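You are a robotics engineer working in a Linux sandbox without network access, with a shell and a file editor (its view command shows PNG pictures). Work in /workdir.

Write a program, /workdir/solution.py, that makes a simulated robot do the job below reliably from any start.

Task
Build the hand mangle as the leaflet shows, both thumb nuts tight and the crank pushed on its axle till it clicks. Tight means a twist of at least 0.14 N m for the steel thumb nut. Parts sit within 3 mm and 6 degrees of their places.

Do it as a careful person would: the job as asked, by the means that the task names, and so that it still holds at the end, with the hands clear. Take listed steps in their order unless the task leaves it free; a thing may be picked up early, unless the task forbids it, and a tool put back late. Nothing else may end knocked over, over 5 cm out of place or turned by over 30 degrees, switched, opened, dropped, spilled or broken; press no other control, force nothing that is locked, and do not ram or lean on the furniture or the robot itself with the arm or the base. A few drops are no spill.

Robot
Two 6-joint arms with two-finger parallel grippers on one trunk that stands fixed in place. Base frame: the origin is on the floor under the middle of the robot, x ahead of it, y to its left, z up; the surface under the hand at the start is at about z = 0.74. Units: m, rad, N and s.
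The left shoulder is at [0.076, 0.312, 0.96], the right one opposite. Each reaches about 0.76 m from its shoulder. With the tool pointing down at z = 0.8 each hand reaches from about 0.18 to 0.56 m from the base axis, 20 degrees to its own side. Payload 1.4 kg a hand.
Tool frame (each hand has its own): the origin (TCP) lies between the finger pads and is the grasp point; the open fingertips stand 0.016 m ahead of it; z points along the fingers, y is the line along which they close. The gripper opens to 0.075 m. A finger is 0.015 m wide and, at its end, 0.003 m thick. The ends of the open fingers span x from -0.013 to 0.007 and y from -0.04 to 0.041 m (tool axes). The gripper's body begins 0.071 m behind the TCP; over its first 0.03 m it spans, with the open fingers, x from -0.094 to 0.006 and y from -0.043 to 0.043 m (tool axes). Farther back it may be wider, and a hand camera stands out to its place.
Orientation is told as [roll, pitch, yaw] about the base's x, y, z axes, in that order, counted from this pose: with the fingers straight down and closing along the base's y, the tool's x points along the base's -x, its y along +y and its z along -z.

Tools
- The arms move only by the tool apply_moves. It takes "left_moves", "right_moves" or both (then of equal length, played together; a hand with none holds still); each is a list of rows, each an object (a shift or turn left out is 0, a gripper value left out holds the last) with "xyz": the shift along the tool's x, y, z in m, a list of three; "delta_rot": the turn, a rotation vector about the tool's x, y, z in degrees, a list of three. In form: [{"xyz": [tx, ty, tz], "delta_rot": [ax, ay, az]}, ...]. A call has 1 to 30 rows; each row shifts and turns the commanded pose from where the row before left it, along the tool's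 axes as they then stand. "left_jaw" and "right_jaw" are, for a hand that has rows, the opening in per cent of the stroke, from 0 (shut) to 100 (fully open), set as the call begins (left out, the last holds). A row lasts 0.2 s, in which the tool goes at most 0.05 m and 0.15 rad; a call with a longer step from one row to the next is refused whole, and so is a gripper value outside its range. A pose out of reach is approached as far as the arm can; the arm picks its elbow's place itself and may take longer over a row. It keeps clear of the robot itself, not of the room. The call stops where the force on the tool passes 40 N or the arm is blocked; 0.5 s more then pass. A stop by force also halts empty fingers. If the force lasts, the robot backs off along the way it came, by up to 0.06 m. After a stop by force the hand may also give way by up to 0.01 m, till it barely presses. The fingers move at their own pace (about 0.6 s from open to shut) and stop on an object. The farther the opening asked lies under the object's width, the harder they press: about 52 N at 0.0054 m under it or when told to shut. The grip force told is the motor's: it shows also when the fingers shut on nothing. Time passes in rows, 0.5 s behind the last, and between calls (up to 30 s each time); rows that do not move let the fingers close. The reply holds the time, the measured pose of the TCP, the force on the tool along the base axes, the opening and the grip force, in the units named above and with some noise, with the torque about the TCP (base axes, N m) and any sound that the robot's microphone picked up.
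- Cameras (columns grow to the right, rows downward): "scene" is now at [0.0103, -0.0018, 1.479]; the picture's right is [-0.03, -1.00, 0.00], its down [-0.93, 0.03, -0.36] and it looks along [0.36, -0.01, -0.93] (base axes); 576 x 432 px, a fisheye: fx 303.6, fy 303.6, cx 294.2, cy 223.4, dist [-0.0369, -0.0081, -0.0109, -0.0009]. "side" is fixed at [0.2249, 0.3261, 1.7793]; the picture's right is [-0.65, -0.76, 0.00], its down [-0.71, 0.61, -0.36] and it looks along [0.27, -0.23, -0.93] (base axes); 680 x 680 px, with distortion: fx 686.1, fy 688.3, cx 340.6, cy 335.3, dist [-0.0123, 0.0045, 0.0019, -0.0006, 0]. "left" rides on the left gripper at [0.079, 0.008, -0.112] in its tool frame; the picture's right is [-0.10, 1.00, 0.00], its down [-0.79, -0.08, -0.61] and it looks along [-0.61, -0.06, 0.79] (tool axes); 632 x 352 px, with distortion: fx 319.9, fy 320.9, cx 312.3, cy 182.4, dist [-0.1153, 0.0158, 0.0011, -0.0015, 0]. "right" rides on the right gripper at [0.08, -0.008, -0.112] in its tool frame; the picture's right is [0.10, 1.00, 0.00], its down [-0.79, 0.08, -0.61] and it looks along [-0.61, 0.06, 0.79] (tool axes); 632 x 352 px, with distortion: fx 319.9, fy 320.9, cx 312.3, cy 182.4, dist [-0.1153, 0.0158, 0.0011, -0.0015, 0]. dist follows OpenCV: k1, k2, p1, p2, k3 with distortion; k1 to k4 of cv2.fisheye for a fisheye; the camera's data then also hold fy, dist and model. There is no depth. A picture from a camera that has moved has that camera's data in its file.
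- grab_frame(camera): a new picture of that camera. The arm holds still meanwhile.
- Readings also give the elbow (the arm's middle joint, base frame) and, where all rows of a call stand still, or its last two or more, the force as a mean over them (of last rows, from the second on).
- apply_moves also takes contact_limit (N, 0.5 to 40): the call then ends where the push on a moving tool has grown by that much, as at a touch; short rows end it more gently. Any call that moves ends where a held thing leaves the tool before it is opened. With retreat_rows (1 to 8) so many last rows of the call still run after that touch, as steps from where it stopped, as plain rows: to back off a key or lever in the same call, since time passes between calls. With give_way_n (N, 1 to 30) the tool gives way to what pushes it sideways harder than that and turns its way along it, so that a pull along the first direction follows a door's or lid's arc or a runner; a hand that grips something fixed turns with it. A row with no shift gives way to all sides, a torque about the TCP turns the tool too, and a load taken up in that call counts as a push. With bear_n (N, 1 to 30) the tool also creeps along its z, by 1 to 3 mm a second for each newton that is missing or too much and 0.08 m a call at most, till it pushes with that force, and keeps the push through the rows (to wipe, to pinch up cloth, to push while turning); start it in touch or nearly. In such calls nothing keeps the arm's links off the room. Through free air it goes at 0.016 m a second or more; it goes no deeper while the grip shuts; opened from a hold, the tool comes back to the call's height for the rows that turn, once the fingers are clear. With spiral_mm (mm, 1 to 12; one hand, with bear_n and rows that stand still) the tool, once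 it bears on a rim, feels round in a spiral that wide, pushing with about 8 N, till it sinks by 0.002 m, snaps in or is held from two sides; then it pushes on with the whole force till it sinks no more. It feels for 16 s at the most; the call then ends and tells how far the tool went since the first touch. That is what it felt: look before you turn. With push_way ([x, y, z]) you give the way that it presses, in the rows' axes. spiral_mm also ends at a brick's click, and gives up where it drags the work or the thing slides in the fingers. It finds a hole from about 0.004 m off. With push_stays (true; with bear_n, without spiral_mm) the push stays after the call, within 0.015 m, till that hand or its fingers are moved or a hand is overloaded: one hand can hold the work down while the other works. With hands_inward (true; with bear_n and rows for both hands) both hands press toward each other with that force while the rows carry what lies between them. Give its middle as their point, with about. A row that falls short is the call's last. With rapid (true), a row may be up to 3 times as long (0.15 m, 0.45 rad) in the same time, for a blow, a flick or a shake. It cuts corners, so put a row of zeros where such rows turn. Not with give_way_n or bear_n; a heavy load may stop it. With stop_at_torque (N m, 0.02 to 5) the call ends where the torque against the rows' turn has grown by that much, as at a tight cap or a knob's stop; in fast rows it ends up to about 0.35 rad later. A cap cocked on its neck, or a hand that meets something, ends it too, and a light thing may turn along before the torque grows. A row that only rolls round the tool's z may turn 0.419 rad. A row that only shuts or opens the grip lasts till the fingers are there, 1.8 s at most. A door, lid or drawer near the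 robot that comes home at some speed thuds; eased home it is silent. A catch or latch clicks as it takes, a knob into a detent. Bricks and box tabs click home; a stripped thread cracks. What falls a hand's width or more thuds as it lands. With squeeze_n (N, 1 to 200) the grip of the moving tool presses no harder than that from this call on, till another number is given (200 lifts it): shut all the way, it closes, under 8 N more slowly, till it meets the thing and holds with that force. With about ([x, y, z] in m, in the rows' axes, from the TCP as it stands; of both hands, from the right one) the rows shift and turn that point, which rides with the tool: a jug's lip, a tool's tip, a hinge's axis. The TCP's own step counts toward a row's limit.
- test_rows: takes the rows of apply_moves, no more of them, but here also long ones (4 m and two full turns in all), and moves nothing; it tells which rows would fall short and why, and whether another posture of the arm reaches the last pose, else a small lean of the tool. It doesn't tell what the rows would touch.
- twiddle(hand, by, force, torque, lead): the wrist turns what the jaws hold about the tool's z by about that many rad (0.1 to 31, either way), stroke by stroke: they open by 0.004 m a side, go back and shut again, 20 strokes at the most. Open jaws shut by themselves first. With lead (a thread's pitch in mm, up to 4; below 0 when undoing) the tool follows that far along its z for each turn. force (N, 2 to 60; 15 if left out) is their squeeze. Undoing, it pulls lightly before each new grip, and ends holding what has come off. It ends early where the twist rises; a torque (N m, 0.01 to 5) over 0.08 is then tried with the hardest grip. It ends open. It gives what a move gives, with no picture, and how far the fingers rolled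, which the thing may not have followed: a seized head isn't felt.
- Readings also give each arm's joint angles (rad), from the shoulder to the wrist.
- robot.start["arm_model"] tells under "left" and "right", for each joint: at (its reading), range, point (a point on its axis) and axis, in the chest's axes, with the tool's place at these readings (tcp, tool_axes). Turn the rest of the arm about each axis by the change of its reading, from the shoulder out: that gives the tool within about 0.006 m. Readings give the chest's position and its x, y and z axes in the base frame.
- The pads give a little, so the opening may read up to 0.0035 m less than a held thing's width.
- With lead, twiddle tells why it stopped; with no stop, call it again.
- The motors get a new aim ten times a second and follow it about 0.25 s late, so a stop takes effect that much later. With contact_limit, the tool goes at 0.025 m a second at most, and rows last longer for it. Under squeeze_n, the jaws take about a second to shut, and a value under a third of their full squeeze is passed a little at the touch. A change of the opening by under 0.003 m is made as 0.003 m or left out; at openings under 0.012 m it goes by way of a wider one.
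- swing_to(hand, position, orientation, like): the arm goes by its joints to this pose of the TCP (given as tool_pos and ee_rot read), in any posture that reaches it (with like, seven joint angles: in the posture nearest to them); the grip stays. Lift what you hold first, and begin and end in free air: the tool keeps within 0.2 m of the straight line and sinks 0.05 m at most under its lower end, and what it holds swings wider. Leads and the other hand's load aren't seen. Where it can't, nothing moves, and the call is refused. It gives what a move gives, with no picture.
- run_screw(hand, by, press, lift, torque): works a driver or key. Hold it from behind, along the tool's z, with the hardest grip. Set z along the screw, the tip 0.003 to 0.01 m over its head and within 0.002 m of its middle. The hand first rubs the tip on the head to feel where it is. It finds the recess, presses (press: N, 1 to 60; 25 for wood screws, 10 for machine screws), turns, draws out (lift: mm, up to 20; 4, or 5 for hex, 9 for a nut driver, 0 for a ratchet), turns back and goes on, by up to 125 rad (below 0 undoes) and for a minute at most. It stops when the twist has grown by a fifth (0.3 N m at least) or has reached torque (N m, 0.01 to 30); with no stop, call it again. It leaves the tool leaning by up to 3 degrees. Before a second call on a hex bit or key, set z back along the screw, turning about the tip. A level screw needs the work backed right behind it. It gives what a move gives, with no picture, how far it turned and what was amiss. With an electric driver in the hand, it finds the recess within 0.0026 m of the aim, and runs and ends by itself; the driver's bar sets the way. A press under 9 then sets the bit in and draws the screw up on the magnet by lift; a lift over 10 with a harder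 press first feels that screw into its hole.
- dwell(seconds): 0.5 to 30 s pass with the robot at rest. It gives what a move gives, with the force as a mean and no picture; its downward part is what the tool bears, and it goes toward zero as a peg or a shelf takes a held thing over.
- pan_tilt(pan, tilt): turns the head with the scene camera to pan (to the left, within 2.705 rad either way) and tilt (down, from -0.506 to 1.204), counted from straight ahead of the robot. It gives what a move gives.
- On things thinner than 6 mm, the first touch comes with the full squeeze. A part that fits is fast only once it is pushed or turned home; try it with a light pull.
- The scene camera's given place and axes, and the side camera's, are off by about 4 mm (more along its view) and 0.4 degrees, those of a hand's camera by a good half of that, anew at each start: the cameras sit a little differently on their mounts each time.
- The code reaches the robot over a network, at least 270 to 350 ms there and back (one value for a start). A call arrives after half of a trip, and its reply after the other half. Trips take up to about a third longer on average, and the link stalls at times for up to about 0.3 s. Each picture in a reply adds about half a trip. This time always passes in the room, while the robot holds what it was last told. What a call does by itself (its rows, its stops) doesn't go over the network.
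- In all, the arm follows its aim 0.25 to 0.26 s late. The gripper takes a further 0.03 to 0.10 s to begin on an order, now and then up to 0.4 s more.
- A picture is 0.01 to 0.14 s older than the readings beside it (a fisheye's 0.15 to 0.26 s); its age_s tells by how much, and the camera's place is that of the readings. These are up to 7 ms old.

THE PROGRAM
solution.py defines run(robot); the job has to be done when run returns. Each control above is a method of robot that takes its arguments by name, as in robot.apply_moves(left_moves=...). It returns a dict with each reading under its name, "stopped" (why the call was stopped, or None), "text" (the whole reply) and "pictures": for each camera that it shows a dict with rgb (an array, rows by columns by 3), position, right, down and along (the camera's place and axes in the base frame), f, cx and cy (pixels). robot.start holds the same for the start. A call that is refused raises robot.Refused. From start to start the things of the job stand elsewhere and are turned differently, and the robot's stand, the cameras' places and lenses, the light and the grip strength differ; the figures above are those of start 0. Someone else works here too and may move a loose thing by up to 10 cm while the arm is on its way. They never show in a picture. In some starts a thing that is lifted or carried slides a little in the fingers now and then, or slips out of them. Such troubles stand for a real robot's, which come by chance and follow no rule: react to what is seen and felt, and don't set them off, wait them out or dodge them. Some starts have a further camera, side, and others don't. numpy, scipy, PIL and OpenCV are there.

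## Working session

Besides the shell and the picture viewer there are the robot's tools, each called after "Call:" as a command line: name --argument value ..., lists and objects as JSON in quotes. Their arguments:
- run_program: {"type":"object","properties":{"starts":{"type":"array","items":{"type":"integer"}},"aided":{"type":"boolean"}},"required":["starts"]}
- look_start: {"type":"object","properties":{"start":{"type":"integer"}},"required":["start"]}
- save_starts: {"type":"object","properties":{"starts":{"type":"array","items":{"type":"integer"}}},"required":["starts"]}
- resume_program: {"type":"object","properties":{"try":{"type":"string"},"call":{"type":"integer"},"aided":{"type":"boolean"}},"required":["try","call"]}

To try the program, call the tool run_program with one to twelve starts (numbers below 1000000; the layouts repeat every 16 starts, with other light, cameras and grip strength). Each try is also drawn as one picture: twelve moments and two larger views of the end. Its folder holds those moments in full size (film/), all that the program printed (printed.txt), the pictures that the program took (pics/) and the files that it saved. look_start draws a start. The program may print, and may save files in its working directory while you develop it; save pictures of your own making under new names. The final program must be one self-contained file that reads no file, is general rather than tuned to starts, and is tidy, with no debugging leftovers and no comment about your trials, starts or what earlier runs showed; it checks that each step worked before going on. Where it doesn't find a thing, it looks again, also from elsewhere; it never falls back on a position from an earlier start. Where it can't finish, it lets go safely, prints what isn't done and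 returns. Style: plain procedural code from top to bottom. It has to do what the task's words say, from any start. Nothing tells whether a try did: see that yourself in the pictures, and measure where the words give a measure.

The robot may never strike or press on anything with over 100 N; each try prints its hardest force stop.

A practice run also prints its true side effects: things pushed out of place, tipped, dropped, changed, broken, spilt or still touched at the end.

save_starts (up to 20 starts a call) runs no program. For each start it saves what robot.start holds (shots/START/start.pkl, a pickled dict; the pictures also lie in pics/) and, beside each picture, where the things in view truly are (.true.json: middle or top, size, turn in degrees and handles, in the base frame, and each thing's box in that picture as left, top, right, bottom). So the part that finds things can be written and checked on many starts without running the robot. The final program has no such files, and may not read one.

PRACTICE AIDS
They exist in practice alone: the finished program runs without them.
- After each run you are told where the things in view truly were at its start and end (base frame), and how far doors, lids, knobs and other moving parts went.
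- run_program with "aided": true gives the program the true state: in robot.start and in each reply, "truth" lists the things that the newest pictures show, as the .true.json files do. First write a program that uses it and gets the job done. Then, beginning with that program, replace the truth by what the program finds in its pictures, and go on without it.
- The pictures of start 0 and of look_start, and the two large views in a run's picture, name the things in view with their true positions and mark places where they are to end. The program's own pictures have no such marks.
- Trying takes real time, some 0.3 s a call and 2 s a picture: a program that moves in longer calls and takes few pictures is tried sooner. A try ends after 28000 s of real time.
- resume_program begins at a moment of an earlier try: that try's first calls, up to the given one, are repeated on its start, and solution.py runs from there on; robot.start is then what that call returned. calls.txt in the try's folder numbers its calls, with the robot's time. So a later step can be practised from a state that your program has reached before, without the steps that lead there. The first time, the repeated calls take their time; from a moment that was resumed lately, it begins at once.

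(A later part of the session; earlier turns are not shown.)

```bash
cd /workdir; grep -h "STAGE" runs/01[78]_start*/say.txt | grep -oE "'(left|right)', [-0-9.]+" | awk '{print $2}' | sort -n | uniq -c | awk '{printf "%s:%s ",$2,$1}'; echo; grep -h "noStage\|STAGE pan.*None" runs/018_start*/say.txt | cut -c1-100; grep -h "PLAN" runs/018_start*/say.txt | awk '$8+0>-1 && $8+0<0.45 {print $5,$8}' | sort | uniq -c | paste -sd' '
```

```text
1.8:1 2.0:1 2.3:1 2.5:1 2.8:1 3.0:1 3.3:1 3.5:1 3.8:1 4.0:1 4.3:1 4.5:3 4.6:1 4.7:2 4.8:3 4.9:2 5.0:2 5.1:2 5.2:7 5.3:4 5.4:4 5.5:8 5.6:3 5.7:3 5.8:8 5.9:6 6.0:9 6.1:8 6.2:12 6.3:17 6.4:13 6.5:22 6.6:17 6.7:17 6.8:7 6.9:7 7.0:3 7.1:1 
[39 126s] STAGE pan [  94.1 -350.5    8.6] up [-0.  0.  1.] None
[146 413s] STAGE pan [  93.9 -350.8    8.6] up [-0.  0.  1.] None
[134 323s] STAGE pan [-151.1  181.5    9. ] up [-0.  0. -1.] None
      1 buffer_2 0.38/1.20       1 lower_bearing_1 0.43/1.18       1 lower_bearing_2 0.36/1.14       1 pan 0.11/0.23       1 pan 0.13/0.55       1 pan 0.24/0.55       1 pan 0.29/0.55       2 pan 0.34/0.55       1 pan 0.38/0.55       1 pan 0.39/0.55       2 pan 0.40/0.56       1 upper_bearing_2 0.35/1.00
```

```bash
cd /workdir; ls; wc -l src/*.py
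```

```text
__pycache__
dev
mk
pics
runs
shots
solution.py
src
start0
v
   154 src/a_geometry.py
   174 src/b_shapes.py
   167 src/c_belief.py
   359 src/d_seeing.py
   355 src/d_spotting.py
   403 src/e_moving.py
   308 src/f_planning.py
    62 src/g_start.py
   194 src/h_handling.py
    77 src/i_pressing.py
    97 src/i_screwing.py
   298 src/j_building.py
    60 src/k_run.py
  2708 total
```

```bash
cd /workdir; cat src/j_building.py src/k_run.py
```

```text
# ---------------------------------------------------------------- putting a part in its seat

GUIDE = dict(lower_bearing='frame', lower_roller='lower_bearing', upper_roller='frame', upper_bearing='frame',
             buffer='upper_bearing', crank='upper_roller')
GIVE = .12 * MM  # how far the readings run on for each newton of push
LEAN_IN = dict(pan=4 * DEG, upper_bearing=7 * DEG)  # parts whose edges are not chamfered enter with one edge first
NEAR_ENOUGH = dict(pan=.0025, nut=.0025, crank=.003, upper_bearing=.004, buffer=.007)  # the bar presses the buffers home
NUDGES = grid(np.arange(-14, 15), np.arange(-14, 15)) * .3 * MM


def seat_of(step):
    """The step's seat, shifted as the parts that guide it are."""
    kind, seat = SEATS[step][0], own_pose('base') @ SEATS[step][1]
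    shifts = []
    for name in built_in():
        nominal = own_pose('base') @ things[name]['seat']
        if KINDS[name] == GUIDE.get(kind) and nominal[1, 3] * seat[1, 3] > -.002:
            V = move(nominal, shape_of(name)['V'])
            point = np.clip(seat[:3, 3], V.min(0), V.max(0))
            shifts.append(move(own_pose(name) @ inv(nominal), point) - point)
    return shift(np.mean(shifts or [np.zeros(3)], axis=0) * [1, 1, kind == 'crank']) @ seat


def seating(name, step, plan, gap=0):
    """The tool pose at which the held part is so far before its seat; a leaning part has its low edge nearer the middle."""
    kind = KINDS[name]
    T = carrying(name, seat_poses(kind, seat_of(step)), plan['goal'], EY if kind == 'crank' else AXIS.get(kind))
    lean = about(seat_of(step)[:3, 3], turn(EY, plan['lean']))
    return shift(-way_in(kind) * gap - np.sign(plan['lean']) * .003 * EX) @ lean @ T


def leading_points(name, T):
    """The points of a held part, in the tool, that lead when the tool is at T."""
    kind = KINDS[name]
    V = move(own_pose(name), shape_of(name)['V'])
    ahead = move(T, V) @ way_in(kind)
    return V[ahead > ahead.max() - .008]


def gap_left(name, step, plan):
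    T = seating(name, step, plan)
    return -miss(plan['hand'], T, leading_points(name, T)).mean(0) @ way_in(KINDS[name])


def waiting_pose(name, step, plan):
    """A roomy place from which the held part can come before its guides."""
    hand, kind = plan['hand'], KINDS[name]
    offsets = grid([0, -.008, .008], [.026, .04, .055, .07]) @ [EX, -way_in(kind)]
    T = shift(offsets) @ seating(name, step, plan, ENTRY[kind] * MM)
    room = np.minimum(joints(hand, T, False)[1], .05)
    return T[(clearance(T, laden_balls(hand), obstacles(hand), .022) + room - .05 * np.abs(offsets).sum(1)).argmax()]


def watch(robot, name, step, plan):
    """Has the free hand look on from where it stays out of the way. Returns the hands that see the part."""
    hand, other = plan['hand'], OTHER[plan['hand']]
    entry, seated = seating(name, step, plan, ENTRY[KINDS[name]] * MM), seating(name, step, plan, plan['drop'])
    stations = joints(hand, np.array([tool(hand), entry, seated, seated @ at(z=-60)]))[0]
    target = move((entry + seated) / 2 @ own_pose(name), shape_of(name)['mid'])
    score, q = vantage(other, name, target, insight(imagined(hand, tool(hand)), name),
                       obstacles(other) + [body for q in stations for body in arm_zone(hand, q)])
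    if score < 5:
        return [hand]
    look_from(robot, other, q)
    return [hand, other]


def line_up(robot, name, step, plan, nudge):
    """Brings the held part just before its guides, again and again until the pictures show it in line.
    Returns how far it is off the way to its seat."""
    hand, way = plan['hand'], way_in(KINDS[name])

    def in_line(tolerance):
        T = seating(name, step, plan)
        return np.linalg.norm(np.cross(miss(hand, T, leading_points(name, T)) - nudge, way), axis=1).max() < tolerance * MM

    for count in range(4):
        for again in range(3):
            glide(robot, hand, run_up(hand, shift(nudge) @ seating(name, step, plan, (ENTRY[KINDS[name]] + 6) * MM), way, .012))
            if in_line(.6 + .2 * (count + again)):
                break
        if not check_grip(robot, name, plan['eyes']):
            raise Stopped('the part does not look right')
        if in_line(.8 + .25 * count):
            break
    T = seating(name, step, plan)
    return miss(hand, T, leading_points(name, T)).mean(0)


def best_lean(name, step, plan):
    """Toward which side a part had best lean as it enters; 0 if it need not, or cannot."""
    kind = KINDS[name]
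    if kind not in LEAN_IN:
        return 0
    leans = np.array(BOTH) * LEAN_IN[kind]
    T = np.array([[seating(name, step, dict(plan, lean=lean), (ENTRY[kind] + gap) * MM) for gap in (-3, 20)] for lean in leans])
    score = ease(plan['hand'], T, np.full((2, 2), plan['width']), surroundings([name]))
    return leans[(score - .1 * strain(plan['hand'], T[:, 0])).argmax()] * (score.max() > 0)


def slide_in(robot, name, step, plan):
    """Sets a leaning part on the rim of its guide, slides it till its low edge meets the guide's wall, and rights it."""
    hand, entry, side = plan['hand'], ENTRY[KINDS[name]] * MM, np.sign(plan['lean']) * EX
    point = leading_points(name, tool(hand)).mean(0)
    play(robot, {hand: pushing(hand, at(z=-(gap_left(name, step, plan) - entry) / MM - 1) @ tool(hand), -1.5 * EZ, point, .002)})
    play(robot, {hand: pushing(hand, shift(.005 * side) @ tool(hand), 2 * side - 2 * EZ, point, .001)})
    plan['lean'] = 0
    T = seating(name, step, plan, min(gap_left(name, step, plan), entry - .002))
    play(robot, {hand: pushing(hand, T, side - 2.5 * EZ, point, .003)})


def sink(robot, name, step, plan, end):
    """Moves the held part into its guides, pressing where it sticks. Returns how far from end it stays."""
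    hand, way = plan['hand'], way_in(KINDS[name])
    entry, force, gap = ENTRY[KINDS[name]] * MM, 0, gap_left(name, step, plan)
    least, more = gap, 1.5 if KINDS[name] in SQUEEZE else 4
    for _ in range(20):
        inside = gap < entry - .004
        if gap < end + .001 or force > (3 if inside else 1) * more:
            break
        advance = .001 if force else min(gap - end + .001, .03 if inside else gap - entry + .007)
        T = seating(name, step, plan, gap - advance) if inside else shift(way * advance) @ tool(hand)
        play(robot, {hand: pushing(hand, T, force * way, leading_points(name, T).mean(0))})
        gap = gap_left(name, step, plan)
        progress, least = least - gap, min(least, gap)
        force = 0 if progress > (.002 if force else advance - .003 - .3 * advance * inside) and progress > .001 else force + more
    return gap - end + GIVE * force


def insert(robot, name, step, plan):
    """Brings a held part into its guides, as far as the fingers can follow. Where it does not go in,
    the next try is at the likeliest place left."""
    hand, kind = plan['hand'], KINDS[name]
    way, entry = way_in(kind), ENTRY[kind] * MM
    across = np.array([EX, np.cross(EX, way)])
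    fits = np.exp(-(np.linalg.norm(NUDGES[:, None] - NUDGES, axis=2) / .0012) ** 4)
    chance = np.exp(-.5 * (NUDGES ** 2).sum(1) / .0013 ** 2)
    world['intent'] = hand, plan['goal']
    travel(robot, hand, joints(hand, waiting_pose(name, step, plan))[0])
    plan['eyes'] = watch(robot, name, step, plan)
    world['intent'] = hand, plan['goal']
    check_grip(robot, name, plan['eyes'])
    jams = 0
    for count in range(8):
        score, drop = seat_ease(hand, kind, seating(name, step, plan)[None], np.array([plan['width']]), surroundings([name]))
        if score[0] < -.7:
            raise Stopped('the part has slid too far')
        end = plan['drop'] = drop[0]
        plan['lean'] = best_lean(name, step, plan) if count % 3 < 2 else 0
        off = across @ line_up(robot, name, step, plan, NUDGES[(fits @ chance).argmax()] @ across)
        if plan['lean']:
            slide_in(robot, name, step, plan)
        left = sink(robot, name, step, plan, end)
        for _ in range(2):
            if .0025 < left < entry - end - .005:
                straight(robot, hand, seating(name, step, plan, min(end + left + .008, entry - .003)), .004)
                jolt(.6)
                check_grip(robot, name, plan['eyes'])
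                left = sink(robot, name, step, plan, end)
        if kind in SQUEEZE:
            check_grip(robot, name, plan['eyes'])
            left = gap_left(name, step, plan) - end
        jams += left < entry - end - .005 and kind != 'crank'
        if left < NEAR_ENOUGH.get(kind, .005) or jams > 1:
            return True
        chance *= 1 - .8 * fits[np.linalg.norm(NUDGES - off, axis=1).argmin()]
        jolt(.6)
        straight(robot, hand, shift(way * (gap_left(name, step, plan) - entry - .012)) @ tool(hand), .008)
    return False


def displacement(name):
    """How far a built-in part is from its seat, at most. Along its stud, pin or axle it may still be on its way."""
    V, kind = telling_points(name) * (KINDS[name] != 'crank'), KINDS[name]
    off = move(own_pose(name), V) - move(own_pose('base') @ things[name]['seat'], V)
    leniency = dict(nut=[1, 1, .15], buffer=[.6, .6, .3], crank=[1, .15, 1], bar=[.8, .8, .6],
                    lower_roller=[1, .6, 1], upper_roller=[1, .5, 1]).get(kind, 1)
    return np.linalg.norm(off * leniency, axis=1).max()


def sits(robot, name, eyes, sigma):
    """Looks whether a part is in its seat, from further places while a doubt is left."""
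    pictures = [look(robot, hand) for hand in eyes]
    while True:
        if KINDS[name] == 'crank':
            choose(pictures, name, turns(EY, 36))
            pictures = [digest(pic) for pic in pictures]
        match, amount = confirm(pictures, name, sigma)
        if match > .4 and amount > 15 and displacement(name) < .0025:
            return True
        if len(pictures) > 3:
            return match > .3 and displacement(name) < .0032
        known = sum(insight(pic, name) for pic in pictures)
        options = {hand: vantage(hand, name, middle(name), known, obstacles(hand)) for hand in SIDE}
        hand = max(options, key=lambda hand: options[hand][0])
        look_from(robot, hand, options[hand][1])
        pictures.append(look(robot, hand))


def release(robot, name, step, plan):
    """Lets a part go in its guides and looks whether it sits."""
    hand, kind = plan['hand'], KINDS[name]
    stays = gap_left(name, step, plan) * (kind in ('nut', 'buffer', 'crank'))
    T = seating(name, step, plan) @ own_pose(name)
    let_go(robot, hand, plan['width'] + RELEASE_WIDER)
    put(name, shift(-way_in(kind) * stays) @ T, spread(1, 15), seat=SEATS[step][1] @ inv(seat_of(step)) @ T)
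    jolt(.6)
    if not sits(robot, name, plan['eyes'], np.array([2, 2, 3 + plan['drop'] / MM / 2, 60, 60, 60]) * 1e-3):
        things[name]['seat'] = None
    return things[name]['seat'] is not None


def next_part(robot, step):
    """The part for a step, if it can be found: of two, the one that lies more to the seat's side."""
    kind, seat = SEATS[step]
    names = [name for name in KINDS if KINDS[name] == kind and name not in built_in()]
    found = [name for name in names if name in things or find(robot, name)]
    return max(found, key=lambda name: middle(name) @ [-.2, np.sign(seat[1, 3]), 0], default=None)


def try_step(robot, step):
    """One attempt at a step of the leaflet. Tells whether it is done."""
    name = next_part(robot, step)
    if name is None:
        return False
    plan = direct_plan(name, step)
    kind, seat = SEATS[step]
    wanted = min(.45, plan['ideal'] - .3) - .15 * world['staged'].count((name, 0))
    if plan['score'] < max(wanted, -1) and restage(robot, name, step):
        return False
    if plan['score'] < -1:
        doubt(name)
        return False
    if kind == 'upper_bearing':
        make_room(robot, np.sign(seat[1, 3]))
    if name not in things or not pick(robot, name, plan):
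        return False
    world['clicks'] = 0
    if not insert(robot, name, step, plan):
        raise Stopped('does not go in')
    if kind == 'nut':
        start_thread(robot, step, plan)
    return release(robot, name, step, plan)


def check_below(robot, step):
    """Looks whether the parts that a step builds on are still in their seats."""
    kind, seat = SEATS[step]
    below = [other for other, _ in SEATS[:step] if other != kind][-1:]
    for name in built_in():
        if KINDS[name] in below and things[name]['seat'][1, 3] * seat[1, 3] > -.002:
            if not sits(robot, name, [view(robot, middle(name), .2)['hand']], spread(3, 60)):
                things[name]['seat'] = None
    return True


def in_jig(name):
    return name in JIG_PLACES and np.linalg.norm(middle(name) - move(JIG_PLACES[name], shape_of(name)['mid'])) < .025


def lies_well(name, later):
    """Whether a thing lies flat on the board, where it will ride along and can be taken afterwards."""
    T, (x, y, z) = own_pose(name), middle(name) / MM
    flat = move(T, shape_of(name)['V'])[:, 2].min() > -.002 and np.abs(T[2, :3]).max() > .99
    rolls = KINDS[name] in ('nut', 'buffer') and abs(T[2, 2]) < .9
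    inside = BOARD_X[0] + 8 < x < BOARD_X[1] - 12 and BOARD_Y[0] + 8 < y < BOARD_Y[1] - 8
    others = {other for other in loose() if not in_jig(other)}
    in_the_way = any(handle_plan(hand, later, others - {name})['score'] < min(.6, .8 * handle_plan(hand, later, others)['score']) for hand in SIDE)
    return flat and inside and not rolls and not in_the_way and max(pick_table(hand, name, later)[0].max() for hand in SIDE) > .4


def gather(robot, name, later):
    """One attempt to have a thing lie well on the board. Tells whether nothing more is to be done for it."""
    if name not in things and not find(robot, name) or in_jig(name) or lies_well(name, later):
        return True
    steps = [step for step, (kind, seat) in enumerate(SEATS) if kind == KINDS[name]]
    return not restage(robot, name, steps[-int(middle(name)[1] < 0)], later)


def recover(robot):
    """Frees the hands after a stop, each time in another way."""
    for count in range(7):
        shun()
        with contextlib.suppress(robot.Refused, *TROUBLES):
            return free_hands(robot, count > 3)


def persist(robot, attempts, action, *arguments):
    """Repeats an action until it tells of success."""
    for _ in range(attempts):
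        try:
            if action(robot, *arguments):
                return True
        except (robot.Refused, *TROUBLES):
            recover(robot)
    return False


# ---------------------------------------------------------------- the job

WORK = inv(at(420, 28, 751) @ turn(EZ, -6 * DEG))  # where the robot stands on the board while it builds


def clear_away(robot):
    for hand in SIDE:
        park(robot, hand)
    return True


def prepare(robot):
    """Finds the kit, lays the parts so that they ride along, and draws the board within reach. Returns what failed."""
    play(robot, {hand: between([arm['q'], raised(arm['q'], .1), park_pose(hand)], np.r_[.5, np.linspace(1, 2, 14), 2, 2])
                 for hand, arm in arms.items()})
    if not find_board(robot):
        return 'the work board was not found'
    persist(robot, 2, survey)
    for _ in range(2):
        persist(robot, 2, find_all)
        for name in sorted(loose(), key=lambda name: -shape_of(name)['radius']):
            persist(robot, 6, gather, name, stand() @ inv(WORK))
    if len(things) < len(KINDS):
        return 'not all parts were found'
    world['home'] = stand()
    if not persist(robot, 3, drag_board, WORK, .006):
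        return 'the work board could not be drawn within reach'


def next_job():
    """The first thing of the leaflet that is not done: its words, its action and that action's arguments."""
    for step, (kind, seat) in enumerate(SEATS):
        for name in built_in() if kind == 'apron' else []:
            if KINDS[name] == 'nut' and name not in world['tight']:
                return 'tightening the thumb nut', tighten, name
        if not filling(step):
            return 'putting in the ' + kind.replace('_', ' '), try_step, step
    return None if world['clicks'] else ('pressing the crank home', press_crank)


def build(robot):
    """Follows the leaflet. Returns what failed."""
    tries = collections.Counter()
    while job := next_job():
        tries[job] += 1
        if tries[job] > 12:
            return job[0] + ' failed; the steps after it are not done'
        if job[1] is try_step and tries[job] in (5, 9):
            persist(robot, 2, check_below, job[2])
        else:
            persist(robot, 1, *job[1:])


def run(robot):
    begin(robot.start)
    failed = prepare(robot) or build(robot)
    if world['home'] is not None and not persist(robot, 3, drag_board, at(x=8) @ world['home'], .012):
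        print('The work board is not back in its place.')
    persist(robot, 3, clear_away)
    print(f'Not done: {failed}.' if failed else 'The mangle is built.')
```

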